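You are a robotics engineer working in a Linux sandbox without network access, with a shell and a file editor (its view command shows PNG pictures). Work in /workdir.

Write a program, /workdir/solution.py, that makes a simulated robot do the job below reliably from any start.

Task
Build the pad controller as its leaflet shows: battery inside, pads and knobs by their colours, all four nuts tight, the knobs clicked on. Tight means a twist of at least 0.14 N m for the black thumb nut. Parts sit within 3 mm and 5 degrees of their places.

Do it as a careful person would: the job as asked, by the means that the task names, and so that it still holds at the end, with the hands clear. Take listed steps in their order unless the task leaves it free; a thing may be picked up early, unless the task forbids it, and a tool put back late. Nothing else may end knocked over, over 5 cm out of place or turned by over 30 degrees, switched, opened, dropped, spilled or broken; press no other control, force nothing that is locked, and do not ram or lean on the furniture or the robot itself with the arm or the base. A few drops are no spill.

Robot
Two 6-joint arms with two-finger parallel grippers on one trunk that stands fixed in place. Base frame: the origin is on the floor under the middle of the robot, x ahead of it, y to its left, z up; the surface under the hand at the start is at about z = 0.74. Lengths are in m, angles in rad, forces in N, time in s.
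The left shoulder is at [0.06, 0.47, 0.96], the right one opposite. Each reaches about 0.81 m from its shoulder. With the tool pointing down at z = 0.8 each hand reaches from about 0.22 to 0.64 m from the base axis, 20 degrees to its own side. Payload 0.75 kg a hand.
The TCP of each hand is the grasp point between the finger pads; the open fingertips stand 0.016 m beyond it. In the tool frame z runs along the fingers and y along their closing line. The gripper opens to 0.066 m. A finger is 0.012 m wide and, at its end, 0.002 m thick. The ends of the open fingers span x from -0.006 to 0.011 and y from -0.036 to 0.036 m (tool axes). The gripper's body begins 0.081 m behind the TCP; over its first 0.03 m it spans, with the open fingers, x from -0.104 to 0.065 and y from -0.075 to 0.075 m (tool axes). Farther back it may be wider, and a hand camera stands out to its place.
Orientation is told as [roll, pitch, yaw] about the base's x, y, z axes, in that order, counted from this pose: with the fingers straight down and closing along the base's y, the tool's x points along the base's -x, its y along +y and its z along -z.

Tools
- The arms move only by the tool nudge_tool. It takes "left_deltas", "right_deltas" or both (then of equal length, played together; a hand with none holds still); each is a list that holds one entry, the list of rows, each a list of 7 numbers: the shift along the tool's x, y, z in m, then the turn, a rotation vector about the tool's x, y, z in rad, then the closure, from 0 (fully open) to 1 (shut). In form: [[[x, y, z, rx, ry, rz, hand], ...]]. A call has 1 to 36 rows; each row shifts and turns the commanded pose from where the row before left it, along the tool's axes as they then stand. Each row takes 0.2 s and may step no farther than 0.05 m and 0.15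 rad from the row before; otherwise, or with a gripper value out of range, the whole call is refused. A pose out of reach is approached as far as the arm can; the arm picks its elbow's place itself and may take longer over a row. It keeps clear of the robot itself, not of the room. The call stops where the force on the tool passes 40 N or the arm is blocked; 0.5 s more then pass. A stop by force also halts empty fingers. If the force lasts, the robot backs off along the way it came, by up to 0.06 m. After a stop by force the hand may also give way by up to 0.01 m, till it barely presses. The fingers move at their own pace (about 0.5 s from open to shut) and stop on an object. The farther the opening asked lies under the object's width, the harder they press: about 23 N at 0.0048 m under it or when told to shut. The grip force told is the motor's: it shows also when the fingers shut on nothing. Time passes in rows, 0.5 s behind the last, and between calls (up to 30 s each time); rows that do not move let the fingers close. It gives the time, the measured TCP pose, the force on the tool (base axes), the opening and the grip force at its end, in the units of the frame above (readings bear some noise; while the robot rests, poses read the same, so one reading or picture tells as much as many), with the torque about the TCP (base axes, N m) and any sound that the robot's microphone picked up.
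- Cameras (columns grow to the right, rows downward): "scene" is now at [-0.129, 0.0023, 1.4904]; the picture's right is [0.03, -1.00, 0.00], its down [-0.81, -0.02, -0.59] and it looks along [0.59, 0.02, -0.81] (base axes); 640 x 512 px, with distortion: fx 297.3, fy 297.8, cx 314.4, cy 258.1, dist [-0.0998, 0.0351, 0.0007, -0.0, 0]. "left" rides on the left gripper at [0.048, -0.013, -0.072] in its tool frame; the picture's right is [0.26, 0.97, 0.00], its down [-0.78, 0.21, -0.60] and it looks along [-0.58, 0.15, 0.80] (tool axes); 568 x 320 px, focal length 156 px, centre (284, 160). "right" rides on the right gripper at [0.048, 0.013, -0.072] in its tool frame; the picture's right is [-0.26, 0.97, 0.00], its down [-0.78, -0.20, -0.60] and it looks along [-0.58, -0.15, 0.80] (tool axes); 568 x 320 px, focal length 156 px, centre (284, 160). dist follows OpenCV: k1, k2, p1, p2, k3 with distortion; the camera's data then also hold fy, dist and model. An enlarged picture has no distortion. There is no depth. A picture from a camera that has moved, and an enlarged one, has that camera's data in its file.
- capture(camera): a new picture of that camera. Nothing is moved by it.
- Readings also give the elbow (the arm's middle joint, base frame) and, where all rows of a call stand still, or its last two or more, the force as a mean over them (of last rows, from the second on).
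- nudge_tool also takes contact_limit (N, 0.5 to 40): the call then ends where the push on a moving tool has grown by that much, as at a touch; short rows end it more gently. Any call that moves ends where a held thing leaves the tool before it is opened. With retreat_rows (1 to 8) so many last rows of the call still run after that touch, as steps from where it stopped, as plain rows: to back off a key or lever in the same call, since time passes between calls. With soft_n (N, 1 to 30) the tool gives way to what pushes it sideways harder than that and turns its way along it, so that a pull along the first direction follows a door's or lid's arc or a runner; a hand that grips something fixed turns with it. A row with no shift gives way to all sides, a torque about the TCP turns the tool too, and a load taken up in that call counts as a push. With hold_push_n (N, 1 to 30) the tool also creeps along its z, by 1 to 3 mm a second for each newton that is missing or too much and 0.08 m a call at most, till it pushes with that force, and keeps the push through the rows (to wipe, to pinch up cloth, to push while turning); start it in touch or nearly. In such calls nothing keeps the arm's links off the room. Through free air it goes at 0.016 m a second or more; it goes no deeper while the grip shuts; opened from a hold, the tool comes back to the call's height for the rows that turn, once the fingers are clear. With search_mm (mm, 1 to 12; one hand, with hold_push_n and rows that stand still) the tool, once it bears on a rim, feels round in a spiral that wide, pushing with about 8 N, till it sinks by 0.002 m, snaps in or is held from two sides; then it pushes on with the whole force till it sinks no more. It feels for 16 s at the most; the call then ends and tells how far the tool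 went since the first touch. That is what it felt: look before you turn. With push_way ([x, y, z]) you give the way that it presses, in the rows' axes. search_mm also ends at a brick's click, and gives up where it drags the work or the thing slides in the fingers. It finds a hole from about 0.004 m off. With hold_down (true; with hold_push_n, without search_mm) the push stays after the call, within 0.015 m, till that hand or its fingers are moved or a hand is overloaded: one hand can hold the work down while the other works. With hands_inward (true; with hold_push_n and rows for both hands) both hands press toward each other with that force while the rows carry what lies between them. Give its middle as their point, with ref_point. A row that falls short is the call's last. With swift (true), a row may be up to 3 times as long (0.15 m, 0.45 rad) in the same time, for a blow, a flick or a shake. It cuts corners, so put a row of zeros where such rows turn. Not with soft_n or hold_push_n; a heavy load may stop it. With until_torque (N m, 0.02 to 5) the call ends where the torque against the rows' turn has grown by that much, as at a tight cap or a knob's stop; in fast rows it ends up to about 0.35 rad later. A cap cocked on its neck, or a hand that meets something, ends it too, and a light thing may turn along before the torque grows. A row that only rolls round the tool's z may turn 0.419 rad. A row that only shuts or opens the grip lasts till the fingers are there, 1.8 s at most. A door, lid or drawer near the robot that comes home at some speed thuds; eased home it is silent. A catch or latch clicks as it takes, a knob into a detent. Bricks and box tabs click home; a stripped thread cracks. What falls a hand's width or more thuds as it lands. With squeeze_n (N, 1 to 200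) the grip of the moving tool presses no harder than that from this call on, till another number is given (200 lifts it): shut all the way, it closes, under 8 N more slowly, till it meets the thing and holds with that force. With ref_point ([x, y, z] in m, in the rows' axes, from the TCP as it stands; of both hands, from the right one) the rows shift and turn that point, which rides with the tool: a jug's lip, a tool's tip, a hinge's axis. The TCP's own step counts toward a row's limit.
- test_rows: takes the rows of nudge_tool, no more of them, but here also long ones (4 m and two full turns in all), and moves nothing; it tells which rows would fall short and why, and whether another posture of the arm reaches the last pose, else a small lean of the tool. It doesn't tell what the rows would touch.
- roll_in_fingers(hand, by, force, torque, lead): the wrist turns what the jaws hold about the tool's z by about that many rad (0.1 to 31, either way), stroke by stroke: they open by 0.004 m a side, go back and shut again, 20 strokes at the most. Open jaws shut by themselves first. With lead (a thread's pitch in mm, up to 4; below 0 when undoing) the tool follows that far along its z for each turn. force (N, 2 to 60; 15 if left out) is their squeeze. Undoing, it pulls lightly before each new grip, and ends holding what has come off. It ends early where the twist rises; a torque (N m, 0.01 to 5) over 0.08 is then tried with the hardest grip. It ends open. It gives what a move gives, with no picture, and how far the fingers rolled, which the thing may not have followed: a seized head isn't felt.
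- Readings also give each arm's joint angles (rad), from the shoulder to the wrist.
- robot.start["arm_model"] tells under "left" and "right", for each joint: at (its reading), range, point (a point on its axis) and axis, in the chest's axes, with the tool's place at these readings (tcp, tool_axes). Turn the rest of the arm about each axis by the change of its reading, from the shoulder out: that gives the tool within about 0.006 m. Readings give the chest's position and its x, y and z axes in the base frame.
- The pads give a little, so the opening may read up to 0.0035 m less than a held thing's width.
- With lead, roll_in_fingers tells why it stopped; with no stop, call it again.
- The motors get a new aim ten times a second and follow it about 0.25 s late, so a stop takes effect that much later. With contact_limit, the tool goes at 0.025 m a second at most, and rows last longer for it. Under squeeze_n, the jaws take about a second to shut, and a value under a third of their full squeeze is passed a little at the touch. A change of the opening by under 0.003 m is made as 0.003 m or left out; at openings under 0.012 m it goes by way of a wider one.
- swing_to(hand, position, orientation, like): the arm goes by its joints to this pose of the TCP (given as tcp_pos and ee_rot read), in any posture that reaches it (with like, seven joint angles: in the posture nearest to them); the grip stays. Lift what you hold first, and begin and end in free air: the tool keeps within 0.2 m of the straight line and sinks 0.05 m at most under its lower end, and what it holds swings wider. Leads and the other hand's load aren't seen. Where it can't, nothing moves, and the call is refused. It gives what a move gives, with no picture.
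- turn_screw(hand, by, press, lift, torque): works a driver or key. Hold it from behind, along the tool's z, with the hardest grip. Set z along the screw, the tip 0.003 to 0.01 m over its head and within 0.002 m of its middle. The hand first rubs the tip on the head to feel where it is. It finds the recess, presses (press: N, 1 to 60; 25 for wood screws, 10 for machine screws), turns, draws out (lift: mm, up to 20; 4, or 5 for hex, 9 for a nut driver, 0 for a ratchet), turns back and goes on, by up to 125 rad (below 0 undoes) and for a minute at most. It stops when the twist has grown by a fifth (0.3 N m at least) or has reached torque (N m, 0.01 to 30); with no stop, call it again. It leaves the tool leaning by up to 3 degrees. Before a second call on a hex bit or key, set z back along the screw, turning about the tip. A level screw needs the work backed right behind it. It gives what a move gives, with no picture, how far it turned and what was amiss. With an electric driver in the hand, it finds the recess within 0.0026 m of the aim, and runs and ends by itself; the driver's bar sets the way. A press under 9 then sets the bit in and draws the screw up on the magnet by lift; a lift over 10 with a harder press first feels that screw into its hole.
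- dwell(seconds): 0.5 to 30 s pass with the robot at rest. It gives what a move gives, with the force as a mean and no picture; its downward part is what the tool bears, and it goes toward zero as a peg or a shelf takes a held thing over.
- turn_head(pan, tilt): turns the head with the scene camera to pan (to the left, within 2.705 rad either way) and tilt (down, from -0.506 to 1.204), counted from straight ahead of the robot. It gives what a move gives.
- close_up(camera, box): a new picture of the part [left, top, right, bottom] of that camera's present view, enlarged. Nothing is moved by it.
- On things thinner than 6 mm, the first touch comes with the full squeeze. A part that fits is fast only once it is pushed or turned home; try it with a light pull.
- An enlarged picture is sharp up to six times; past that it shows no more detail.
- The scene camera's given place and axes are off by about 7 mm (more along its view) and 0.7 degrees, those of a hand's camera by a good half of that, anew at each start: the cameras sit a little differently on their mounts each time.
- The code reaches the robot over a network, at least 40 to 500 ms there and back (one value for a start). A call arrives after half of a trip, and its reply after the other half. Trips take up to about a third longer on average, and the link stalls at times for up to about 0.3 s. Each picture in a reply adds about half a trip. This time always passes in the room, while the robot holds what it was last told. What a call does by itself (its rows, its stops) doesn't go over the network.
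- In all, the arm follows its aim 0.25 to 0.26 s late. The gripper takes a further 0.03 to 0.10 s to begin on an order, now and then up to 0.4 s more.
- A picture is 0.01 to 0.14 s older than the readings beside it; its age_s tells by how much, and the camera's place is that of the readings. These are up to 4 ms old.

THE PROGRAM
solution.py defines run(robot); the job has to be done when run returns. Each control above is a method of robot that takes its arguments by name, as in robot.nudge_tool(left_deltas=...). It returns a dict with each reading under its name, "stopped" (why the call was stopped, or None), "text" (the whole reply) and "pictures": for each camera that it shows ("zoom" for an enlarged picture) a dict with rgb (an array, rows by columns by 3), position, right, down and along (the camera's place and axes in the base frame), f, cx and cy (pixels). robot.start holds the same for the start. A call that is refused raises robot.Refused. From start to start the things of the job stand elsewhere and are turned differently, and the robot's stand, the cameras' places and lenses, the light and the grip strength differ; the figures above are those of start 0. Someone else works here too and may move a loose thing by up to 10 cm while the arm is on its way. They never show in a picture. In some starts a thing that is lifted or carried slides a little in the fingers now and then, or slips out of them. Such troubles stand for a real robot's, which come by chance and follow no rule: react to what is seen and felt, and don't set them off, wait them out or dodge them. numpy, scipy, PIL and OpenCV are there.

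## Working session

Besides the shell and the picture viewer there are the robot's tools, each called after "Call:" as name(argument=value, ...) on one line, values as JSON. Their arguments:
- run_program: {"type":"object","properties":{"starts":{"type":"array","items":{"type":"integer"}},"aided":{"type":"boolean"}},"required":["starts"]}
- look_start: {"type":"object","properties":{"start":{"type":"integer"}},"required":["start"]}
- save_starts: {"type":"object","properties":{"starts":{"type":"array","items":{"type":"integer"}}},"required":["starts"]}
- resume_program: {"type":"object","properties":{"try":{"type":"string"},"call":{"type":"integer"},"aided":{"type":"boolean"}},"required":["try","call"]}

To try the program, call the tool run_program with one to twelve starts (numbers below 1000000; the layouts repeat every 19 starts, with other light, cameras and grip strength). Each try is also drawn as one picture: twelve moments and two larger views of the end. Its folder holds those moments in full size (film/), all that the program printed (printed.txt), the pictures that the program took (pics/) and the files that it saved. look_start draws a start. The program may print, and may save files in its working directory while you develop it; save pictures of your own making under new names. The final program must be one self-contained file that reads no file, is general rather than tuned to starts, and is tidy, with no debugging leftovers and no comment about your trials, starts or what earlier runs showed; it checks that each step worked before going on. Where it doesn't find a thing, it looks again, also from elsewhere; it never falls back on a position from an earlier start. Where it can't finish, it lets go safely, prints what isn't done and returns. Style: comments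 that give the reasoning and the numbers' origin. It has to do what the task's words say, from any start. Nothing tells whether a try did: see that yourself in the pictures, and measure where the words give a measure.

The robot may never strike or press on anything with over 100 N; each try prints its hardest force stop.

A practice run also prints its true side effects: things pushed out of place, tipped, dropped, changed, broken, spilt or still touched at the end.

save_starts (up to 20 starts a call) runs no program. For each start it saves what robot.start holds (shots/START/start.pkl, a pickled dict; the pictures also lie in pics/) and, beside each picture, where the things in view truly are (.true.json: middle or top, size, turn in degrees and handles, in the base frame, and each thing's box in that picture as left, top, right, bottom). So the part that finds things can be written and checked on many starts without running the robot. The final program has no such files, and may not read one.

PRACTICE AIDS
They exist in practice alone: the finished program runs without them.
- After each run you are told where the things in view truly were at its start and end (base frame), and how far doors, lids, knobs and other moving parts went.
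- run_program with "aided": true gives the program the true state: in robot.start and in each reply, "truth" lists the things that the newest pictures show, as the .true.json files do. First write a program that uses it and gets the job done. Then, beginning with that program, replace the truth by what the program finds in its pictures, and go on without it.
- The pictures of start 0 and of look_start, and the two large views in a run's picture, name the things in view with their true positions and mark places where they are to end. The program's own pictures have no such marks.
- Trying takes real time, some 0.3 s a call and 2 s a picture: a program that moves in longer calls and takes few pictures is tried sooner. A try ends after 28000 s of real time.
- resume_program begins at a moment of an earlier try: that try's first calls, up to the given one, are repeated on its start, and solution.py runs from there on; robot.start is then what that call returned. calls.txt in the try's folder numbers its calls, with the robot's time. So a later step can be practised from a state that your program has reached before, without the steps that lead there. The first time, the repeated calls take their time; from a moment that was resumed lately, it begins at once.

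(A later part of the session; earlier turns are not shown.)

```bash
cd /workdir; cat dev/src/75_planning*
```

```text
# ---------------------------------------------------------------------------------------------
# Planning. Pointing straight down, the hands don't reach the case where it stands, and they share
# only a small patch of the bench. So the case is first brought nearer, hands may lean, and a part
# that one hand can't take all the way is set down where the other can.
# ---------------------------------------------------------------------------------------------

UPRIGHT_REACH, LEANING_REACH = 0.586, 0.668  # from a shoulder, with the elbow still bent
PICK_SPARE, RELEASE_SPARE = 4.5 * MM, 2.2 * MM  # between each open finger and the part
LEANS = np.array([0, 10, -10, 20, -20, 28, -28, 36, -36]) * DEG
STEEPEST = 39 * DEG  # leaning any more, the gripper's body would touch the bench


class Grip:
    """A way to hold a part: the fingertips meet at `spot` (mm) and lean about their closing line."""

    def __init__(self, spot, yaw, lean, width, cost=0.0, centred=False):
        pinch = (TIP - [0, 0, 4 * MM]) * [not centred, 1, 1]
        self.tool = pose(rot_z(yaw * DEG) @ rot_y(lean) @ DOWNWARD, np.array(spot) * MM) @ pose(at=-pinch)
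        self.tool[2, 3] += (4 * np.cos(lean) + 5 * abs(np.sin(lean)) - 4) * MM  # the tips' corners go no lower
        self.lean, self.width = lean, width * MM
        self.cost = cost + (lean / (30 * DEG)) ** 2


def grips_of(kind):
    """Places as (spot, yaw, width, cost); the cost grows with the lever that the weight gets."""
    if kind is CASE:
        places = [((x, side * 70.6, 22), 0, 2.8, abs(x) / 60) for side in (-1, 1) for x in (-50, -25, 0, 25, 50)]
        places += [((side * 98.6, y, 22), 90, 2.8, 0.3 + abs(y) / 60) for side in (-1, 1) for y in (-25, 0, 25)]
    elif kind is BOARD:
        places = [((x, 45, 6.6), 0, 12.3, abs(x) / 30) for x in (-29, 0, 29)] + [((0, 45, 6.6), 90, 12.3, 1.5)]
    elif kind is PLATE:
        places = [((x, -20, 2), 0, 15, 0.2) for x in (-18, 18)] + [((x, 2, 2), 90, 7, abs(x) / 50) for x in (-36, 0, 36)]
    else:
        height = dict(battery=10, pad=9, nut=9, knob=7.5)[kind.name] if kind.proper is kind else kind.middle[2] / MM
        places = [((0, 0, height), 0, kind.size[1] / MM, 0)]
    return [Grip(spot, yaw + more, lean, width, cost, centred=kind is NUT and lean == 0)
            for spot, yaw, width, cost in places for more in ((0, 180) if kind.turns == 1 else (0,)) for lean in LEANS]


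def outline_points(outline, spacing):
    return np.vstack([np.linspace(a, b, 1 + int(norm(b - a) / spacing), endpoint=False)
                      for a, b in zip(outline, np.roll(outline, -1, 0))])


def hand_points(gap, spacing=4 * MM):
    """Points all round the fingers, and round the gripper's body as the task gives it."""
    rings = [level(rectangle(0.169, 0.15, -0.0195), -0.078), level(rectangle(0.04, 0.07, 0.048), -0.066)]
    for corners in hand_shape(gap).solids:
        rings += [corners[4:] + share * (corners[:4] - corners[4:]) for share in (0, 0.05, 0.1, 0.16, 0.25, 0.4, 0.6)]
    return np.vstack([outline_points(ring, spacing) for ring in rings])


def depth_in(heights, tools, points):
    """How deep the deepest of the points is in the things on the bench, for each tool pose."""
    spots = points @ np.swapaxes(tools[..., :3, :3], -1, -2) + tools[..., None, :3, 3]
    return (heights[cells(spots)] - spots[..., 2]).max(-1)


def footprints(poses, kind):
    grid = np.array([[x, y, 0] for x in np.linspace(-0.5, 0.5, 3 + 10 * kind.large)
                     for y in np.linspace(-0.5, 0.5, 3 + 6 * kind.large)]) * kind.size
    return grid @ np.swapaxes(poses[:, :3, :3], 1, 2) + poses[:, None, :3, 3]


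def in_the_way(poses, part):
    """Whether a small part lies where a large one at these poses would be, or the fingers round it."""
    local = (part.middle - poses[..., None, :3, 3]) @ poses[..., :3, :3]
    beyond = norm(np.maximum(np.abs(local[..., 0, :2]) - CASE.size[:2] / 2, 0))
    return beyond < norm(part.kind.size[:2]) / 2 + 0.014


class Move:
    """One hand takes a part, whose pose counts as `start`, and puts it at `goal`."""

    def __init__(self, cost, arm, grip, start, goal):
        self.cost, self.arm, self.grip, self.start, self.goal = cost, arm, grip, start, goal


class Planner:
    def __init__(self, bench, arms):
        self.bench, self.arms = bench, arms

    @staticmethod
    def strain(arm, kind, grips, at, heights=None, spare=0.0):
        """The cost of holding a part at `at`, by (..., variant, grip); infinite where it can't be."""
        tools = (at[..., None, :, :] @ kind.variants)[..., None, :, :] @ np.array([grip.tool for grip in grips])
        room = np.minimum(arm.room(tools), arm.room(raised(tools, 0.045)) + 0.03)
        steep = tools[..., 2, 2] < -np.cos(STEEPEST)
        cost = np.where((room > 0) & steep, ramp(room, 0.3, 0) ** 2 + [grip.cost / 2 for grip in grips], np.inf)
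        if kind is CASE:  # from some 0.93 of its full load on, the shoulder can't lift the case as well
            cost += 6 * ramp(arm.load(arm.joints_for(tools))[..., 1], 0.85, 0.94) ** 2
        if heights is not None:
            for k, grip in enumerate(grips):
                depth = depth_in(heights, tools[:, k], hand_points(grip.width + 2 * spare))
                cost[:, k] += np.where(depth > 0, 3 + depth / MM, 0)
            # The camera should be on the side where there is more of a large thing to see.
            cost -= 2 * dot(tools[..., :3, 0], at[:3, 3] - tools[..., :3, 3]) * kind.large
        return cost, tools

    def ends(self, arm, part, grips, goal, into_case):
        heights = self.bench.heights(part, 1.5 * MM)
        first, first_tools = self.strain(arm, part.kind, grips, part.at, heights, PICK_SPARE)
        last, last_tools = self.strain(arm, part.kind, grips, goal, heights if into_case and part.kind is not PLATE else None,
                                       RELEASE_SPARE)
        if into_case:
            last += 0.5 - 5 * dot(last_tools[..., :3, 0], self.bench.case.at[:3, 3] - goal[:3, 3])
            if part.kind.round:  # nuts are turned and knobs pushed along the fingers
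                last[:, [grip.lean != 0 for grip in grips]] = np.inf
        return first, last, arm.joints_for(first_tools)[..., 5], arm.joints_for(last_tools)[..., 5]

    def direct(self, part, goal, into_case):
        """The best way to take a part to its goal in one go, or None."""
        grips, moves = grips_of(part.kind), []
        for arm in self.arms:
            first, last, first_roll, last_roll = self.ends(arm, part, grips, goal, into_case)
            cost = first[:, None] + last + 0.05 * np.abs(first_roll[:, None] - last_roll)
            i, j, k = np.unravel_index(cost.argmin(), cost.shape)
            variants = part.kind.variants
            moves.append(Move(cost[i, j, k], arm, grips[k], part.at @ variants[i], goal @ variants[j]))
        best = min(moves, key=lambda move: move.cost)
        return best if np.isfinite(best.cost) else None

    def crowding(self, poses):
        """How many small parts are in the way of a large one at each of these poses."""
        return sum((in_the_way(poses, part) for part in self.bench.loose if not part.kind.large), np.zeros(len(poses)))

    def free_poses(self, part, reserved=()):
        """Poses on the bench at which the part has room, and how much more room than it needs.

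        Small parts don't count against a large one. Nothing is put where the case would hide it.
        """
        free = np.uint8(self.bench.ground)
        for other in self.bench.loose:
            if other is not part and (other.kind.large or not part.kind.large):
                paint(free, other.corners, 0)
        for at in [*reserved] + [self.bench.case.at] * (part.kind is not CASE):
            corners = apply(at, CASE.corners)
            paint(free, framed(np.vstack([corners, corners + [0.03, 0, 0]]), 0.008 * (not part.kind.large)), 0)
        clearance = cv2.distanceTransform(free, cv2.DIST_L2, 3) * CELL
        step = 0.025 if part.kind.large else 0.02
        poses = np.array([upright(x, y, TABLE, yaw) for x in np.arange(0.3, 0.62, step)  # nearer, the trunk is in the way
                          for y in np.arange(-0.44, 0.44, step) for yaw in np.arange(0, 360 / part.kind.turns, 30) * DEG])
        spare = clearance[cells(footprints(poses, part.kind))].min(-1) - (0.006 if part.kind.large else 0.014)
        return poses[spare > 0], spare[spare > 0]

    def by_way_of(self, part, goal, into_case, reserved=()):
        """The best move to a free place from which one more move gets the part to its goal."""
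        poses, spare = self.free_poses(part, reserved)
        grips = grips_of(part.kind)
        there, onward = np.full((2, len(poses)), np.inf)
        for arm in self.arms:
            first, last = (cost.min(0) for cost in self.ends(arm, part, grips, goal, into_case)[:2])
            for k in np.flatnonzero(np.isfinite(np.minimum(first, last))):
                cost = self.strain(arm, part.kind, grips[k:k + 1], poses)[0].min((1, 2), initial=np.inf)
                there, onward = np.minimum(there, first[k] + cost), np.minimum(onward, cost + last[k])
        way = norm(poses[:, :3, 3] - part.at[:3, 3]) + norm(poses[:, :3, 3] - goal[:3, 3])
        cost = there + onward + way + 0.7 * ramp(spare, 0.022, 0) + 0.8 * part.kind.large * self.crowding(poses)
        if not np.isfinite(cost).any():
            return None
        move = self.direct(part, poses[cost.argmin()], False)
        move.cost = cost.min()
        return move

    def next_move(self, part, goal, into_case):
        """The move to make now, and whether it ends at the goal."""
        direct = self.direct(part, goal, into_case)
        if direct and direct.cost < 3.5:
            return direct, True
        detour = self.by_way_of(part, goal, into_case)
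        if not direct and not detour:
            raise Trouble(f'no hand can get the {part.kind} to its place')
        if direct and (not detour or direct.cost < detour.cost + 1.5):
            return direct, True
        return detour, False

    def place_for_load(self, arm, part, held):
        """Where to put down a part that is in the hand: where it came from, or as near there as is free."""
        under = self.bench.heights(part, 3 * MM)[cells(footprints(part.origin[None], part.kind))]
        if arm.room(part.origin @ inverse(held)) > -0.1 and (part.kind.large or under.max() < TABLE + MM):
            return part.origin
        poses = self.free_poses(part)[0]
        poses = poses[part.kind.large * self.crowding(poses) == 0]
        poses = (poses[:, None] @ part.kind.variants).reshape(-1, 4, 4)
        poses = poses[arm.room(poses @ inverse(held)) > 0.1]
        return min(poses, key=lambda at: norm(twist_between(part.origin, at) * [1, 1, 1, 0, 0, 0.02]),
                   default=part.origin)

    def tipping_place(self, part):
        """A pose on the bench from which a toppled part falls on its next face."""
        poses, spare = self.free_poses(part)
        poses, grips = poses @ part.kind.tipped, grips_of(part.kind)
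        heights, best = self.bench.heights(part, 5 * MM), (np.inf, None)
        for arm, stretch in zip(self.arms, self.stretch(part.middle)):
            for grip in (grip for grip in grips if abs(grip.lean) == LEANS.max()):
                tools = poses @ grip.tool
                cost = 10 * stretch + 3 * norm(poses[:, :3, 3] - part.middle) + 2 * ramp(spare, 0.04, 0)
                able = np.flatnonzero((arm.room(tools) > 0.2) & (tools[:, 2, 2] < -np.cos(STEEPEST)))
                for k in able[np.argsort(cost[able])]:
                    if depth_in(heights, tools[k], hand_points(WIDEST)) < 0:
                        best = min(best, (cost[k], poses[k]), key=lambda option: option[0])
                        break
        if best[1] is None:
            raise Trouble(f'there is no room to stand the {part.kind} up')
        return best[1]

    def stretch(self, points):
        """How far points are from each shoulder, over the ground."""
        return np.array([norm((points - apply(arm.base(arm.errors.value), arm.shoulder))[..., :2]) for arm in self.arms])

    def awkwardness(self, poses, leeway=0.0):
        """For poses of the case, roughly how many hand-overs the rest of the job would take."""
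        cost = np.zeros(len(poses))
        for slot in self.bench.to_do:
            spot = slot.at[:3, 3] + [0, 0.045 * (slot.kind is BOARD), 0]
            over = self.stretch(poses[:, :3, :3] @ spot + poses[:, :3, 3])
            over -= UPRIGHT_REACH if slot.kind.round else LEANING_REACH - 0.03 * slot.kind.large
            cost += np.where(over.min(0) > leeway, np.inf, 1.5 * ramp(over.min(0), -0.04, 0) ** 4)
            places = [part.middle for part in self.bench.loose if part.kind.name == slot.kind.name]
            if places:
                nearer = self.stretch(np.mean(places, 0)).argmin()
                cost += (4 if slot.kind.large else 0.6) * ramp(over[nearer], -0.04, 0.01)
        return cost

    def working_place(self):
        """Where to put the case so that every step is in reach and little has to be cleared."""
        case = self.bench.case
        clearance = cv2.distanceTransform(np.uint8(self.bench.ground), cv2.DIST_L2, 3) * CELL
        spots = np.array([upright(x, y, TABLE) for x in np.arange(0.335, 0.54, 0.005) for y in np.arange(-0.24, 0.2, 0.01)])
        shortlist = []
        for yaw in np.arange(0, 360, 10) * DEG:
            poses = spots @ upright(0, 0, 0, yaw)
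            spare = clearance[cells(footprints(poses, CASE))].min(-1)
            cost = (self.awkwardness(poses) + np.where(spare > 0.002, 2 * ramp(spare, 0.03, 0) ** 2, np.inf)
                    + 0.8 * self.crowding(poses) + 0.3 * abs(wrap(yaw - yaw_of(case.at)))
                    + 3 * norm(poses[:, :3, 3] - case.at[:3, 3]))
            shortlist += [(cost[k], poses[k]) for k in np.argsort(cost)[:100] if np.isfinite(cost[k])]
        if not shortlist:
            raise Trouble('there is no room for the case within reach')
        cost, poses = map(np.array, zip(*shortlist))
        for part in (part for part in self.bench.parts if part.kind.large):
            goals = poses @ next((slot.at for slot in self.bench.slots if slot.kind is part.kind), pose())
            # A detour costs most for the plate, which is hard to take off the bare bench.
            grips, carry = grips_of(part.kind), {CASE: 5, BOARD: 7, PLATE: 14}[part.kind]
            for arm in self.arms:
                for grip, first in zip(grips, self.strain(arm, part.kind, grips, part.at)[0][0]):
                    if np.isfinite(first):
                        carry = np.minimum(carry, first + self.strain(arm, part.kind, [grip], goals)[0].ravel())
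            cost += carry
        return poses[cost.argmin()]
```

```bash
cd /workdir; sed -n 1,300p dev/src/80_job*
```

```text
# ---------------------------------------------------------------------------------------------
# The job.
# ---------------------------------------------------------------------------------------------

PECKS = np.vstack([[0, 0], circle(2.6)[[0, 12, 4, 16, 8, 20]], circle(5)[[0, 12, 6, 18, 3, 15, 9, 21]]]) * MM
TIGHT = 0.14  # N m, from the task
ROLL_FRICTION, SNUG = 0.045, 0.12  # the twist read on a free nut, and three times its scatter above that
PITCH = 1 * MM  # an M6 thread
STROKE = 5.6  # nearly all that the last joint can turn
NUT_GAP = 28 * MM
HOVER = 12 * MM


class Job:
    def __init__(self, robot):
        self.robot = robot
        self.arms = [Arm(robot, side) for side in SHOULDERS]
        self.bench = Bench(robot)
        self.planner = Planner(self.bench, self.arms)
        self.load = self.held = None  # a part in a hand, and its pose there

    # Getting about

    @staticmethod
    def rest_of(arm):
        return pose(DOWNWARD, arm.shoulder + [0.3, 0, 0.04])  # outside the head's view of the kit

    def park(self, arms):
        for arm in arms:
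            if norm(arm.tool[:3, 3] - self.rest_of(arm)[:3, 3]) > 0.04 or abs(arm.rolled) > 0.3:
                self.travel(arm, self.rest_of(arm))

    def travel(self, arm, goal):
        """Up, across and down, no higher than it takes to clear what lies between."""
        points = hand_points(max(arm.gap, (1 - arm.closure) * WIDEST), 0.012)
        if self.load:
            points = np.vstack([points, footprints(self.held[None], self.load.kind)[0]])
        start = arm.tool
        tools = np.array([start] + [arm.tool_at(q) for q in arm.line(start, goal, 0.06)])
        needed = tools[:, 2, 3] + depth_in(self.bench.heights(self.load, 0.009), tools, points)
        height = needed.max() + (0.011 if self.load and self.load.kind is not CASE else 0.022)
        first, last = (raised(end, max(0, height - end[2, 3])) for end in (start, goal))
        arm.move(first, first, last, last, goal, speed=0.14 if self.load else 0.19)

    def approach(self, arm, goal, gap):
        self.park(other for other in self.arms if other is not arm)
        arm.open_to(gap)
        self.travel(arm, goal)

    # Looking

    @staticmethod
    def vantage(arm, point, distance, roll=0.0, lean=0, side=0):
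        """A tool pose that shows a point to the hand's camera, drawn back and leaning as far as it must."""
        outward = unit((point - arm.shoulder) * [1, 1, 0])
        facing = rot_z(np.arctan2(outward[1], outward[0]))
        for more in range(0, 26, 2):
            turn = facing @ rot_y(-(lean + more) * DEG) @ rot_x(side * DEG) @ rot_z(roll) @ DOWNWARD
            tool = pose(turn, point - turn @ [0.02, 0, distance] - outward * more * 5 * MM)
            if arm.room(tool) > 0.05:
                return tool
        return None

    def look_at(self, point, distance):
        """Bring the nearer hand's camera over a point. Gives that arm, or None if it is too far."""
        arm = self.arms[self.planner.stretch(point).argmin()]
        tool = self.vantage(arm, point, distance)
        if tool is None:
            return None
        self.approach(arm, tool, 0 if arm.closure == 1 else WIDEST)
        return arm

    def calibrate(self, arm):
        """Look at the own fingers, then at the nearest sheet with the wrist turned all ways."""
        for roll in (0, 0.8, 0.8, -2.4, -0.8):  # each roll gives another light and background
            arm.roll(roll)
            if arm.learn_fingers():
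                break
        else:
            raise Trouble(f"the {arm.side} hand's camera didn't find its fingers")
        sheets = [part for part in self.bench.loose if part.kind.large] or [self.bench.case]
        part = min(sheets, key=lambda part: norm(part.middle - arm.shoulder))
        learnt = 0
        for turn in ((0, 10, 0), (1.2, 0, 15), (2.4, 20, -10), (0.3, 30, -10), (-1.2, 0, -15), (-2.4, 15, 10),
                     (-0.3, -10, 10)):
            tool = self.vantage(arm, part.middle, 0.1 if learnt else 0.14, *turn)
            if tool is not None:
                self.approach(arm, tool, WIDEST)
                learnt += arm.learn_joints(part.shape, part.at)
        if learnt < 3:
            raise Trouble(f"the {arm.side} hand's camera didn't find the {part.kind}")

    def look_round(self):
        self.park(self.arms)
        self.bench.survey()
        if self.bench.case.lost:
            self.hunt(CASE)
            self.bench.survey()
        if self.bench.case.lost:
            raise Trouble('the case is not to be seen')

    def lookouts(self, kind):
        """Views, with what is in their way: close-ups by the head, then the hands' from behind the large parts."""
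        bench = self.bench
        tiles = [np.array([x, y, TABLE]) for y in (-0.11, 0.11, -0.33, 0.33) for x in (0.35, 0.55)]
        for point in [] if kind.large else [bench.case.middle, *tiles]:
            self.park(self.arms)
            yield bench.view([point], 0.115), bench.covers()
        behind = [part.middle + [0.1, y, 0] for part in bench.parts if part.kind.large and not part.lost
                  for y in (-0.06, 0.06)]
        for point in tiles if kind.large else behind + tiles:
            arm = self.look_at(point, 0.25 if kind.large else 0.15)
            if arm:
                seen = arm.view(framed([point], 0.2 if kind.large else 0.11)), [arm.cover, *bench.covers()]
                self.park([arm])
                yield seen

    def hunt(self, kind):
        """Look for a missing part more closely, and from elsewhere."""
        bench = self.bench
        for view, covers in self.lookouts(kind):
            if kind.large:
                found = bench.find_large(Plan([view]), kind)
                part = found and Part(kind, found.at)
            else:
                parts = (bench.identify(view, covers, kind, spot) for spot in bench.likely_spots(view, covers, kind.colour))
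                part = next(filter(self.confirm, filter(None, parts)), None)
            if part and kind is CASE:
                bench.case.at = part.at
            elif part:
                bench.loose.append(part)
            if part:
                return

    def confirm(self, part):
        """So free a search can match chance edges; those don't show from a second place."""
        arm = self.look_at(part.middle, 0.06)
        with contextlib.suppress(Trouble):
            if arm:
                self.sight(arm, part)
                return True
        return False

    def covers(self, arm, but=None):
        near = [part for part in self.bench.parts if part is not but and part is not self.load
                and norm(part.middle - arm.tool[:3, 3]) < 0.08 + part.kind.size[0]]
        carried = [(self.load.shape, arm.tool @ self.held, MM)] if self.load and but is not self.load else []
        return [arm.cover, *carried, *((part.shape, part.at, MM) for part in near)]

    def view_of(self, arm, kind, at):
        return arm.view(apply(arm.tool, WIDE_FRAME) if kind.large else framed(apply(at, kind.corners), 0.012))

    def sight(self, arm, part):
        """Measure with the hand's camera where a resting part is."""
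        kind, guess = part.kind, part.at
        flat = abs(guess[2, 3] - TABLE) < 0.005 and tilt_of(guess) < 4 * DEG and kind not in (BOARD, PLATE)
        if flat:
            guess = upright(*guess[:2, 3], TABLE, yaw_of(guess))
        rise, tilt = (0.5, 0.2) if flat or kind.large else (3, 4)  # the head can't tell these of a small part
        noise = spread([3, 3, rise], [tilt, tilt, 0 if kind.round else 1.5 if kind.large else 4])
        found = fit(self.view_of(arm, kind, guess), part.shape, guess, noise + arm.errors.doubt(arm.eye, guess),
                    self.covers(arm, part), 4000)
        part.lost = found.support < (0.58 if kind.large else 0.68)
        if part.lost:
            raise Trouble(f'the {part.kind} is not where it was')
        part.at = found.tempered

    def sight_load(self, arm):
        """Measure how the part sits in the fingers: as before, unless a slide explains the picture better."""
        kind, guess = self.load.kind, arm.tool @ self.held
        view, to_part, best = self.view_of(arm, kind, guess), adjoint(inverse(self.held) @ pose(at=TIP)), Fit(guess)
        for doubt in (spread([0.8, 0.2, 0.3], [0.4, 0.5, 0.5]), spread([2, 0.3, 2], [1.5, 4, 1.5]),
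                      spread([4, 0.5, 4], [4, 12, 4])):
            found = fit(view, self.load.shape, guess, to_part @ doubt @ to_part.T, [arm.cover], 6000)
            if found.support > best.support + 0.08:
                best = found
            if best.support > 0.88:
                break
        if best.support < 0.58:
            raise Trouble(f'the {kind} is not in the fingers as it should be')
        self.load.at = best.tempered
        self.held = inverse(arm.tool) @ best.tempered

    def check_unmoved(self, arm, part):
        """A sheet in the hand leaves too little in sight to measure the case, but enough to miss it."""
        found = fit(self.view_of(arm, part.kind, part.at), part.shape, part.at, spread(1.5, 0.4), self.covers(arm, part))
        part.lost = found.length > 0.15 and found.support < 0.3
        if part.lost:
            raise Trouble(f'the {part.kind} has been moved')

    def is_seated(self, arm, part, home):
        """Look whether a part sits at `home`. If it sits askew, note how."""
        kind = part.kind
        view, covers = self.view_of(arm, kind, home), self.covers(arm, part)[:1 if kind.large else None]
        doubts = ((spread([2, 2, 1], [0.4, 0.4, 1.5]), spread([3, 3, 6], [3, 3, 2])) if kind.large else
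                  (spread([0.6, 0.6, 0.3], [0.3, 0.3, 1.5]), spread(3, [6, 6, 6 * (not kind.round)])))
        found = fit(view, kind.shape, home, doubts[0], covers, 4000)
        if found.support < 0.88:
            askew = fit(view, kind.shape, raised(home, 0.004), doubts[1], covers, 8000)
            found = askew if askew.support > found.support + 0.1 else found
        part.lost = found.support < 0.65
        if part.lost:
            raise Trouble(f'the {kind} is not at its place')
        part.at = found.tempered
        miss = apply(inverse(home) @ part.at, kind.corners) - kind.corners
        return miss[:, 2].max() < 2.5 * MM and (kind.large or norm(miss[:4, :2].mean(0)) < 2.5 * MM)

    # Taking and putting

    @staticmethod
    def grip(arm, part, width):
        arm.fingers_to(0)
        if not -4 * MM < arm.gap - width < 3 * MM or arm.gap < MM:
            raise Trouble(f'the fingers closed to {arm.gap / MM:.0f} mm on the {part.kind}')

    def pick(self, part, move):
        arm, grip = move.arm, move.grip
        part.at = move.start
        self.approach(arm, raised(part.at @ grip.tool, 0.04), WIDEST if part.kind.large else grip.width + 0.02)
        self.sight(arm, part)
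        goal = part.at @ grip.tool
        arm.open_to(max(0.013, grip.width + 2 * PICK_SPARE))
        arm.settle(raised(goal, 0.022 if part.kind is CASE else 0.016), 1.8 * MM)
        arm.settle(raised(goal, 0.004), 1.2 * MM)
        arm.move(goal, learn=0)
        self.grip(arm, part, grip.width)
        self.load, self.held = part, inverse(arm.tool) @ part.at
        if part.at[2, 3] < STAND_TOP + 7 * MM:  # not in the case
            part.origin = part.at
        self.held[1, 3] -= apply(self.held @ grip.tool, TIP)[1]  # the fingers centre it
        for lift in (0.02, 0.028) if part.kind.large else (0.02,):  # a weight takes two goes, as the arm sags
            arm.move(raised(goal, lift), speed=0.06)
        self.sight_load(arm)

    @staticmethod
    def lower(arm, goal):
        """Feel down to just under the goal, or till the tool lags; tells how far over the goal it is."""
        height = arm.tool_at(arm.aim)[2, 3] - goal[2, 3]
        while True:
            height = max(height - 2.5 * MM, -2 * MM)
            arm.move(raised(goal, height), learn=0)
            over = arm.tool[2, 3] - goal[2, 3]
            if over - height > 3 * MM or height <= -2 * MM:
                return over

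    def seat(self, arm, goal, enough):
        """Lower the part; where it bears on a rim, peck round about till it sinks in."""
        over = self.lower(arm, goal)
        for spot in PECKS:
            if over < enough:
                break
            beside = pose(at=goal[:3, :2] @ spot * [1, 1, 0]) @ goal
            here = arm.tool_at(arm.aim)
            here[2, 3] = goal[2, 3] + over + 2.5 * MM
            arm.move(here, here, *(raised(beside, over + more * MM) for more in (2.5, 0, -3)), learn=0)
            before, over = over, arm.tool[2, 3] - goal[2, 3]
            if before - over > 1.3 * MM:
                over = self.lower(arm, beside)
        return over

    def release(self, arm, spare=RELEASE_SPARE):
        """Stop pressing, open a little and go straight up."""
        if self.load:
            self.load.at, self.load = arm.tool @ self.held, None
        arm.relax()
        arm.fingers_to(max(0.013, arm.gap + 2 * spare + 2 * MM))
        self.withdraw(arm)

    @staticmethod
    def withdraw(arm):
        arm.move(raised(arm.tool, 0.02), raised(arm.tool, 0.04), speed=0.06)
        arm.fingers_to(WIDEST)

    def tool_for(self, arm, at):
        goal = at @ inverse(self.held)
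        if arm.room(goal) < -0.13:
            raise Trouble(f'the {self.load.kind} sits so in the fingers that its place is out of reach')
        return goal

    def set_down(self, arm, at):
        part = self.load
        self.travel(arm, raised(self.tool_for(arm, at), 0.012))
        with contextlib.suppress(Trouble):  # however it sits in the fingers, it can be put down by feel
            self.sight_load(arm)
        goal = self.tool_for(arm, at)
        arm.settle(raised(goal, 0.004), 2 * MM)
        self.lower(arm, goal)
        self.release(arm, PICK_SPARE)
        part.at, part.lost = at, tilt_of(at) > 40 * DEG  # then it has fallen over
        if not part.lost:
            self.sight(arm, part)

    def mount(self, arm, slot, at):
        """`at` is the slot's pose in the case, in the variant that suits the grip."""
        case, kind, part = self.bench.case, slot.kind, self.load
        self.travel(arm, raised(self.tool_for(arm, case.at @ at), slot.entry + HOVER))
        (self.check_unmoved if kind.large else self.sight)(arm, case)
        self.sight_load(arm)
```

```bash
cd /workdir; sed -n 301,600p dev/src/80_job*
```

```text
        goal = self.tool_for(arm, case.at @ at)
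        arm.settle(raised(goal, slot.entry + 0.003), 0.9 * MM, apply(self.held, kind.corners[:4]), least=3)
        over = self.seat(arm, raised(goal, slot.let_go), slot.enough)
        if over > (slot.entry - slot.let_go + slot.enough) / 2:
            raise Trouble(f"the {kind} doesn't go in")
        self.release(arm)
        self.check_in(arm, part, slot, at)

    def check_in(self, arm, part, slot, at):
        """Note the part as being in its slot if it is seen to sit there."""
        case, kind = self.bench.case, slot.kind
        if not kind.large:
            self.sight(arm, case)
        if self.is_seated(arm, part, raised(case.at @ at, slot.let_go * kind.round)):
            self.bench.loose.remove(part)
            self.bench.fill(slot, at)
            if kind.large:
                case.at = part.at @ inverse(at)

    # Nuts and knobs

    @staticmethod
    def above(arm, part, height, roll, offset=0.0):
        """The upright tool at a given roll, with its fingertips `height` over a round part's underside.

        The part is on the roll axis, or by `offset` nearer the middle of the fingers.
        """
        q = arm.joints_for(pose(DOWNWARD, part.at[:3, 3] + (height + TIP[2]) * UP))
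        q[5] = arm.sign * roll
        return arm.tool_at(q) @ pose(at=(-offset, 0, 0))

    def reach_for(self, part):
        """Bring the nearest hand that can stand upright over a round part there."""
        able = [arm for arm in self.arms if arm.room(self.above(arm, part, 0.02, 0)) > -0.13]
        if not able:
            raise Trouble(f'the {part.kind} is out of reach')
        arm = min(able, key=lambda arm: norm(arm.tool[:3, 3] - part.middle))
        if norm(arm.tool[:3, 3] - part.middle) > 0.07:
            self.approach(arm, self.above(arm, part, 0.04, 0), WIDEST)
        return arm

    def gauge(self, arm, slot, part):
        """Look how high a nut or knob on its pin still is over its seat."""
        self.sight(arm, self.bench.case)
        home = self.bench.case.at @ slot.at
        guess = raised(home, np.clip(part.at[2, 3] - home[2, 3], 0, slot.entry))
        found = fit(self.view_of(arm, part.kind, guess), part.shape, guess, spread([0.5, 0.5, 3], [1, 1, 0]),
                    [arm.cover], 4000)
        if found.support < 0.6:
            self.bench.fill(slot, None)
            raise Trouble(f'the {part.kind} has come off')
        part.at = found.tempered
        return part.at[2, 3] - home[2, 3]

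    def run_down(self, arm, slot, nut):
        """Turn the nut stroke by stroke until it is felt to bear on the plate.

        Fingers that slip round a seated nut roll it out of their grip, so its last millimetre goes
        in short steps, with a look at the twist after each.
        """
        for _ in range(12):
            arm.roll(-STROKE / 2 - arm.rolled)
            height = self.gauge(arm, slot, nut)
            depth = max(4 * MM, (PAD_TOP + 2.5 - PLATE_TOP) * MM - height)  # the fingers sweep over a pad
            goal = self.above(arm, nut, depth, -STROKE / 2)
            arm.open_to(NUT_GAP)
            if arm.tool[2, 3] > goal[2, 3] + 0.015:
                arm.settle(raised(goal, 0.014), 1.5 * MM)
            arm.settle(goal, 0.9 * MM)
            self.grip(arm, nut, NUT.size[0])
            arm.move(raised(arm.tool_at(arm.aim), -PITCH), learn=0)
            arm.roll(np.clip((height - 1.2 * MM) / PITCH * 2 * np.pi, 0.25, STROKE))
            while arm.torque[2] < SNUG and arm.rolled < STROKE / 2 - 0.2:
                arm.roll(0.28)
            snug = arm.torque[2] >= SNUG
            arm.relax()
            arm.fingers_to(NUT_GAP)
            if snug:
                return
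        raise Trouble("the nut doesn't run down")

    def nip(self, arm, slot, nut):
        """Take the nut in the fingers' middle, twist till they slip, and tell the twist that it bore."""
        arm.roll(min(0, STROKE / 2 - 0.7 - arm.rolled))
        if self.gauge(arm, slot, nut) > 2 * MM:
            return 0.0
        arm.settle(self.above(arm, nut, 5 * MM, arm.rolled, 3 * MM), 0.9 * MM)
        self.grip(arm, nut, NUT.size[0])
        twists = []
        # 0.6 rad takes the fingers over a rib of the knurl, where they hold best.
        while len(twists) < 6 and max(twists, default=0) < 2.2 * TIGHT:
            arm.roll(0.1)
            twists.append(arm.torque[2] - ROLL_FRICTION)
        arm.relax()
        arm.fingers_to(NUT_GAP)
        return np.mean(sorted(twists)[-2:])

    def tighten(self, slot):
        nut = Part(NUT, raised(self.bench.case.at @ slot.at, slot.let_go / 2))
        arm = self.reach_for(nut)
        twist = 0.0
        # A reading is good to 0.025 N m; a weak grip that can't show a wide margin gets several goes.
        for margin in (0.05, 0.045, 0.035, 0.025, 0.015):
            if twist < SNUG - ROLL_FRICTION:
                self.run_down(arm, slot, nut)
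            twist = self.nip(arm, slot, nut)
            if twist > TIGHT + margin:
                return self.withdraw(arm)
        raise Trouble(f'the nut bore only {twist:.2f} N m')

    def click(self, slot):
        """Press the knob home with shut fingers: it may take 25 N, and a grip slides at 19."""
        knob = Part(slot.kind, raised(self.bench.case.at @ slot.at, slot.let_go / 2))
        arm = self.reach_for(knob)
        self.gauge(arm, slot, knob)
        top = self.above(arm, knob, knob.kind.size[2], arm.rolled, TIP[0])
        arm.fingers_to(0)
        arm.settle(raised(top, 0.005), 1.2 * MM, least=2)
        snaps = arm.snaps
        if self.lower(arm, raised(top, -0.008)) < MM:
            raise Trouble(f'the fingers missed the {knob.kind}')
        for force in (10, 16, 21, 25, 29, 33, 37):
            if arm.snaps == snaps and norm(arm.force) < 34:  # the robot stops at 40 N
                arm.push(force)
        arm.relax()
        self.withdraw(arm)
        if arm.snaps == snaps and not self.holds_fast(arm, slot, knob):
            raise Trouble(f"the {knob.kind} didn't click")

    def holds_fast(self, arm, slot, knob):
        """Try a knob with a light pull: one that has clicked takes the case along."""
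        goal = self.above(arm, knob, 8 * MM, arm.rolled, TIP[0])
        arm.open_to(knob.kind.size[0] + 6 * MM)
        arm.settle(raised(goal, 0.013), 1.2 * MM)
        arm.settle(goal, 1.2 * MM)
        self.grip(arm, knob, knob.kind.size[0])
        before = self.gauge(arm, slot, knob)
        arm.move(raised(goal, 0.005), learn=0)
        after = self.gauge(arm, slot, knob)
        arm.move(goal, learn=0)
        self.release(arm)
        return after - before < MM

    # The steps

    def make_room(self, places, case_at):
        """Put aside the small parts that lie where large ones are to go."""
        for part in list(self.bench.loose):
            if not part.kind.large and in_the_way(np.array(places), part).any():
                slot = next(slot for slot in self.bench.slots if slot.kind is part.kind and slot.filled is None)
                move = self.planner.by_way_of(part, case_at @ slot.at, False, places)
                if not move:
                    raise Trouble(f'there is no room to put the {part.kind} aside')
                self.pick(part, move)
                self.set_down(move.arm, move.goal)

    def bring(self, part, goal, slot=None):
        case = self.bench.case
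        for _ in range(4):
            move, last = self.planner.next_move(part, goal, slot is not None)
            in_case = inverse(case.at) @ move.goal
            if last and slot and part.kind.large:  # measure the case before the sheet hides it
                self.approach(move.arm, raised(move.goal @ move.grip.tool, slot.entry + 2 * HOVER), WIDEST)
                self.sight(move.arm, case)
            elif part.kind.large:
                self.make_room([move.goal, goal], case.at if slot else goal)
            self.pick(part, move)
            if last and slot:
                self.mount(move.arm, slot, in_case)
            else:
                self.set_down(move.arm, move.goal)
            if last and (not slot or slot.filled is not None):
                return
        raise Trouble(f'the {part.kind} gets no nearer to its place')

    def part_for(self, slot):
        """The loose part to put in a slot, stood up first if need be."""
        bench = self.bench

        def across(other):
            return (bench.case.at @ other.at)[1, 3]

        for _ in range(6):
            if slot.kind in bench.missing():  # even if there is another: it may lie in the case, in the way
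                self.hunt(slot.kind)
            parts = sorted((part for part in bench.loose if part.kind.proper is slot.kind), key=lambda part: part.at[1, 3])
            if not parts:
                raise Trouble(f'no {slot.kind} is to be seen')
            # Places and parts are paired from right to left, so that few have to change hands.
            rank = sum(across(other) < across(slot) for other in bench.slots if other.kind is slot.kind and other.filled is None)
            part = next(filter(bench.is_on_case, parts), parts[min(rank, len(parts) - 1)])
            if part.kind is slot.kind:
                return part
            self.bring(part, self.planner.tipping_place(part))
            self.look_round()
        raise Trouble(f"the {slot.kind} won't stand up")

    def fill(self, slot):
        part = self.part_for(slot)
        home = self.bench.case.at @ slot.at
        if norm((part.at - home)[:2, 3]) < 5 * MM:  # it may be in already
            self.check_in(self.look_at(part.middle, 0.06), part, slot, slot.at)
        if slot.filled is None:
            self.bring(part, home, slot)

    def step(self):
        """Do the leaflet's first step that isn't done."""
        if not np.isfinite(self.planner.awkwardness(self.bench.case.at[None], 0.007)[0]):
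            self.bring(self.bench.case, self.planner.working_place())
            self.look_round()
        if not self.bench.to_do:
            return
        slot, snaps = self.bench.to_do[0], [arm.snaps for arm in self.arms]
        if slot.filled is None:
            self.fill(slot)
        if slot.kind is NUT:
            self.tighten(slot)
        elif slot.kind.round and snaps == [arm.snaps for arm in self.arms]:  # some click as they are put on
            self.click(slot)
        slot.done = True
        if all(other.kind.name != slot.kind.name for other in self.bench.to_do):
            self.look_round()

    def let_go(self):
        """Get both hands clear, with whatever they carry put down, and look round."""
        for arm in self.arms:
            gripping = arm.closure == 1 and arm.gap > MM
            if arm.closure == 1 and not gripping and self.load:
                self.load.lost, self.load = True, None
            if gripping and self.load:
                arm.move(raised(arm.tool, 0.03), speed=0.06)
                if self.bench.case.lost:
                    self.look_round()
                self.set_down(arm, self.planner.place_for_load(arm, self.load, self.held))
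            elif gripping:
                self.release(arm)
            elif arm.tool[2, 3] < TABLE + 0.1:
                self.withdraw(arm)
        self.look_round()

    def persist(self, action, *arguments):
        """Do something; after trouble, let go, look again and retry. Tells whether it got done."""
        for attempt in range(7):
            try:
                if attempt:
                    self.let_go()
                action(*arguments)
                return True
            except (Trouble, self.robot.Refused) as trouble:
                print(f'Trouble: {trouble}.')
        return False

    def begin(self):
        for arm in self.arms:
            arm.move(self.rest_of(arm))
        self.look_round()

    def prepare(self):
        return self.persist(self.begin) and all(self.persist(self.calibrate, arm) for arm in self.arms)

    def build(self):
        for _ in range(2 * len(self.bench.slots)):  # a later look may find that a step has come undone
            if not self.bench.to_do or not self.persist(self.step):
                return


def run(robot):
    job = Job(robot)
    if job.prepare():
        job.build()
    if job.bench.to_do:
        job.persist(job.let_go)
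        print('Not done:', ', '.join(str(slot.kind) for slot in job.bench.to_do))
    else:
        print('The pad controller is built.')
```

```bash
cd /workdir; cat dev/traced.py | head -120; grep -n -E "TROUBLE|STEP|!!" runs/027_start14/trace.txt | grep -v inspect | cut -c1-170 | head -60
```

```text
TRACE_IN=['seat','tighten','click','run_down']; TRACE_OUT=['check_unmoved','gauge','nip','holds_fast']
66:  60     89 STEP 0 slot battery [0. 0.]
109: 103    147     TROUBLE sight the battery is not where it was
122: 113    157 STEP 0 slot battery [0. 0.]
176: 173    230   !! nudge_tool None {'left hand out of reach, approached as far as the arm can': "row 2 (row 2: the arm would meet the robot's body; short by 0.012 m and
177: 174    231   !! nudge_tool None {'left hand out of reach, approached as far as the arm can': "row 1 (row 1: the arm would meet the robot's body; short by 0.006 m and
178: 175    232   !! nudge_tool None {'left hand out of reach, approached as far as the arm can': "row 1 (row 1: the arm would meet the robot's body; short by 0.007 m and
179: 176    233   !! nudge_tool None {'left hand out of reach, approached as far as the arm can': "row 1 (row 1: the arm would meet the robot's body; short by 0.005 m and
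180: 177    234   !! nudge_tool None {'left hand out of reach, approached as far as the arm can': "row 1 (row 1: the arm would meet the robot's body; short by 0.005 m and
181: 178    234   !! nudge_tool None {'left hand out of reach, approached as far as the arm can': "row 1 (row 1: the arm would meet the robot's body; short by 0.006 m and
182: 179    235   !! nudge_tool None {'left hand out of reach, approached as far as the arm can': "row 1 (row 1: the arm would meet the robot's body; short by 0.007 m and
234: 233    291 STEP 1 slot board [0. 0.]
266: 276    338 STEP 2 slot red pad [-54.   2.]
291: 303    364 STEP 3 slot yellow pad [-18.   2.]
320: 329    388 STEP 4 slot green pad [18.  2.]
346: 353    411 STEP 5 slot blue pad [54.  2.]
371: 377    433 STEP 6 slot blue pad [-54. -42.]
397: 403    462 STEP 7 slot red pad [-18. -42.]
424: 434    492 STEP 8 slot yellow pad [ 18. -42.]
447: 460    516   TROUBLE sight the case is not where it was
463: 469    527 STEP 8 slot yellow pad [ 18. -42.]
468: 472    532 STEP 9 slot green pad [ 54. -42.]
510: 518    588 STEP 10 slot plate [0. 0.]
552: 553    624 STEP 11 slot nut [-86. -58.]
623: 633    710     TROUBLE run_down the fingers closed to 0 mm on the nut
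640: 642    723 STEP 11 slot nut [-86. -58.]
720: 725    804 STEP 12 slot nut [86. 58.]
732: 737    826   TROUBLE sight the case is not where it was
771: 761    851 STEP 12 slot nut [86. 58.]
917: 912    999 STEP 13 slot nut [ 86. -58.]
1088:1083   1155 STEP 14 slot nut [-86.  58.]
1092:1086   1167   TROUBLE sight the nut is not where it was
1111:1094   1176 STEP 14 slot nut [-86.  58.]
1139:1099   1198   TROUBLE sight the nut is not where it was
1157:1105   1202 STEP 14 slot nut [-86.  58.]
1209:1117   1246   !! nudge_tool stopped in row 4 (left hand): the held thing left the tool; the commanded pose is now the measured one {}
1210:1117   1246   TROUBLE set_down the left arm stopped in row 4 (left hand): the held thing left the tool
1228:1123   1253 STEP 14 slot nut [-86.  58.]
1280:1130   1293   !! nudge_tool None {'left hand out of reach, approached as far as the arm can': "row 1 (row 1: the arm would meet the robot's body; short by 0.009 m an
1281:1131   1293   !! nudge_tool None {'left hand out of reach, approached as far as the arm can': "row 1 (row 1: the arm would meet the robot's body; short by 0.012 m an
1282:1132   1294   !! nudge_tool None {'left hand out of reach, approached as far as the arm can': "row 1 (row 1: the arm would meet the robot's body; short by 0.008 m an
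1283:1133   1295   !! nudge_tool None {'left hand out of reach, approached as far as the arm can': "row 1 (row 1: the arm would meet the robot's body; short by 0.006 m an
1284:1134   1296   !! nudge_tool None {'left hand out of reach, approached as far as the arm can': "row 1 (row 1: the arm would meet the robot's body; short by 0.006 m an
1285:1135   1296   !! nudge_tool None {'left hand out of reach, approached as far as the arm can': "row 1 (row 1: the arm would meet the robot's body; short by 0.006 m an
1286:1136   1297   !! nudge_tool None {'left hand out of reach, approached as far as the arm can': "row 1 (row 1: the arm would meet the robot's body; short by 0.006 m an
1288:1137   1298   !! nudge_tool None {'left hand out of reach, approached as far as the arm can': "row 1 (row 1: the arm would meet the robot's body; short by 0.01 m and
1290:1138   1299   TROUBLE pick the fingers closed to 0 mm on the nut
1309:1146   1309 STEP 14 slot nut [-86.  58.]
1358:1154   1345   !! nudge_tool None {'right hand out of reach, approached as far as the arm can': "row 1 (row 1: the arm would meet the robot's body; short by 0.007 m a
1359:1155   1346   !! nudge_tool None {'right hand out of reach, approached as far as the arm can': "row 1 (row 1: the arm would meet the robot's body; short by 0.01 m an
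1360:1156   1347   !! nudge_tool None {'right hand out of reach, approached as far as the arm can': "row 1 (row 1: the arm would meet the robot's body; short by 0.007 m a
1361:1157   1348   !! nudge_tool None {'right hand out of reach, approached as far as the arm can': "row 1 (row 1: the arm would meet the robot's body; short by 0.005 m a
1362:1158   1348   !! nudge_tool None {'right hand out of reach, approached as far as the arm can': "row 1 (row 1: the arm would meet the robot's body; short by 0.005 m a
1363:1159   1349   !! nudge_tool None {'right hand out of reach, approached as far as the arm can': "row 1 (row 1: the arm would meet the robot's body; short by 0.005 m a
1364:1160   1350   !! nudge_tool None {'right hand out of reach, approached as far as the arm can': "row 1 (row 1: the arm would meet the robot's body; short by 0.005 m a
1366:1161   1350   !! nudge_tool None {'right hand out of reach, approached as far as the arm can': "row 1 (row 1: the arm would meet the robot's body; short by 0.009 m a
1368:1162   1352   TROUBLE pick the fingers closed to 0 mm on the nut
1387:1170   1361 STEP 14 slot nut [-86.  58.]
1447:1184   1405   !! nudge_tool stopped in row 4 (left hand): the held thing left the tool; the commanded pose is now the measured one {}
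1448:1184   1405   TROUBLE set_down the left arm stopped in row 4 (left hand): the held thing left the tool
1466:1190   1409 STEP 14 slot nut [-86.  58.]
```

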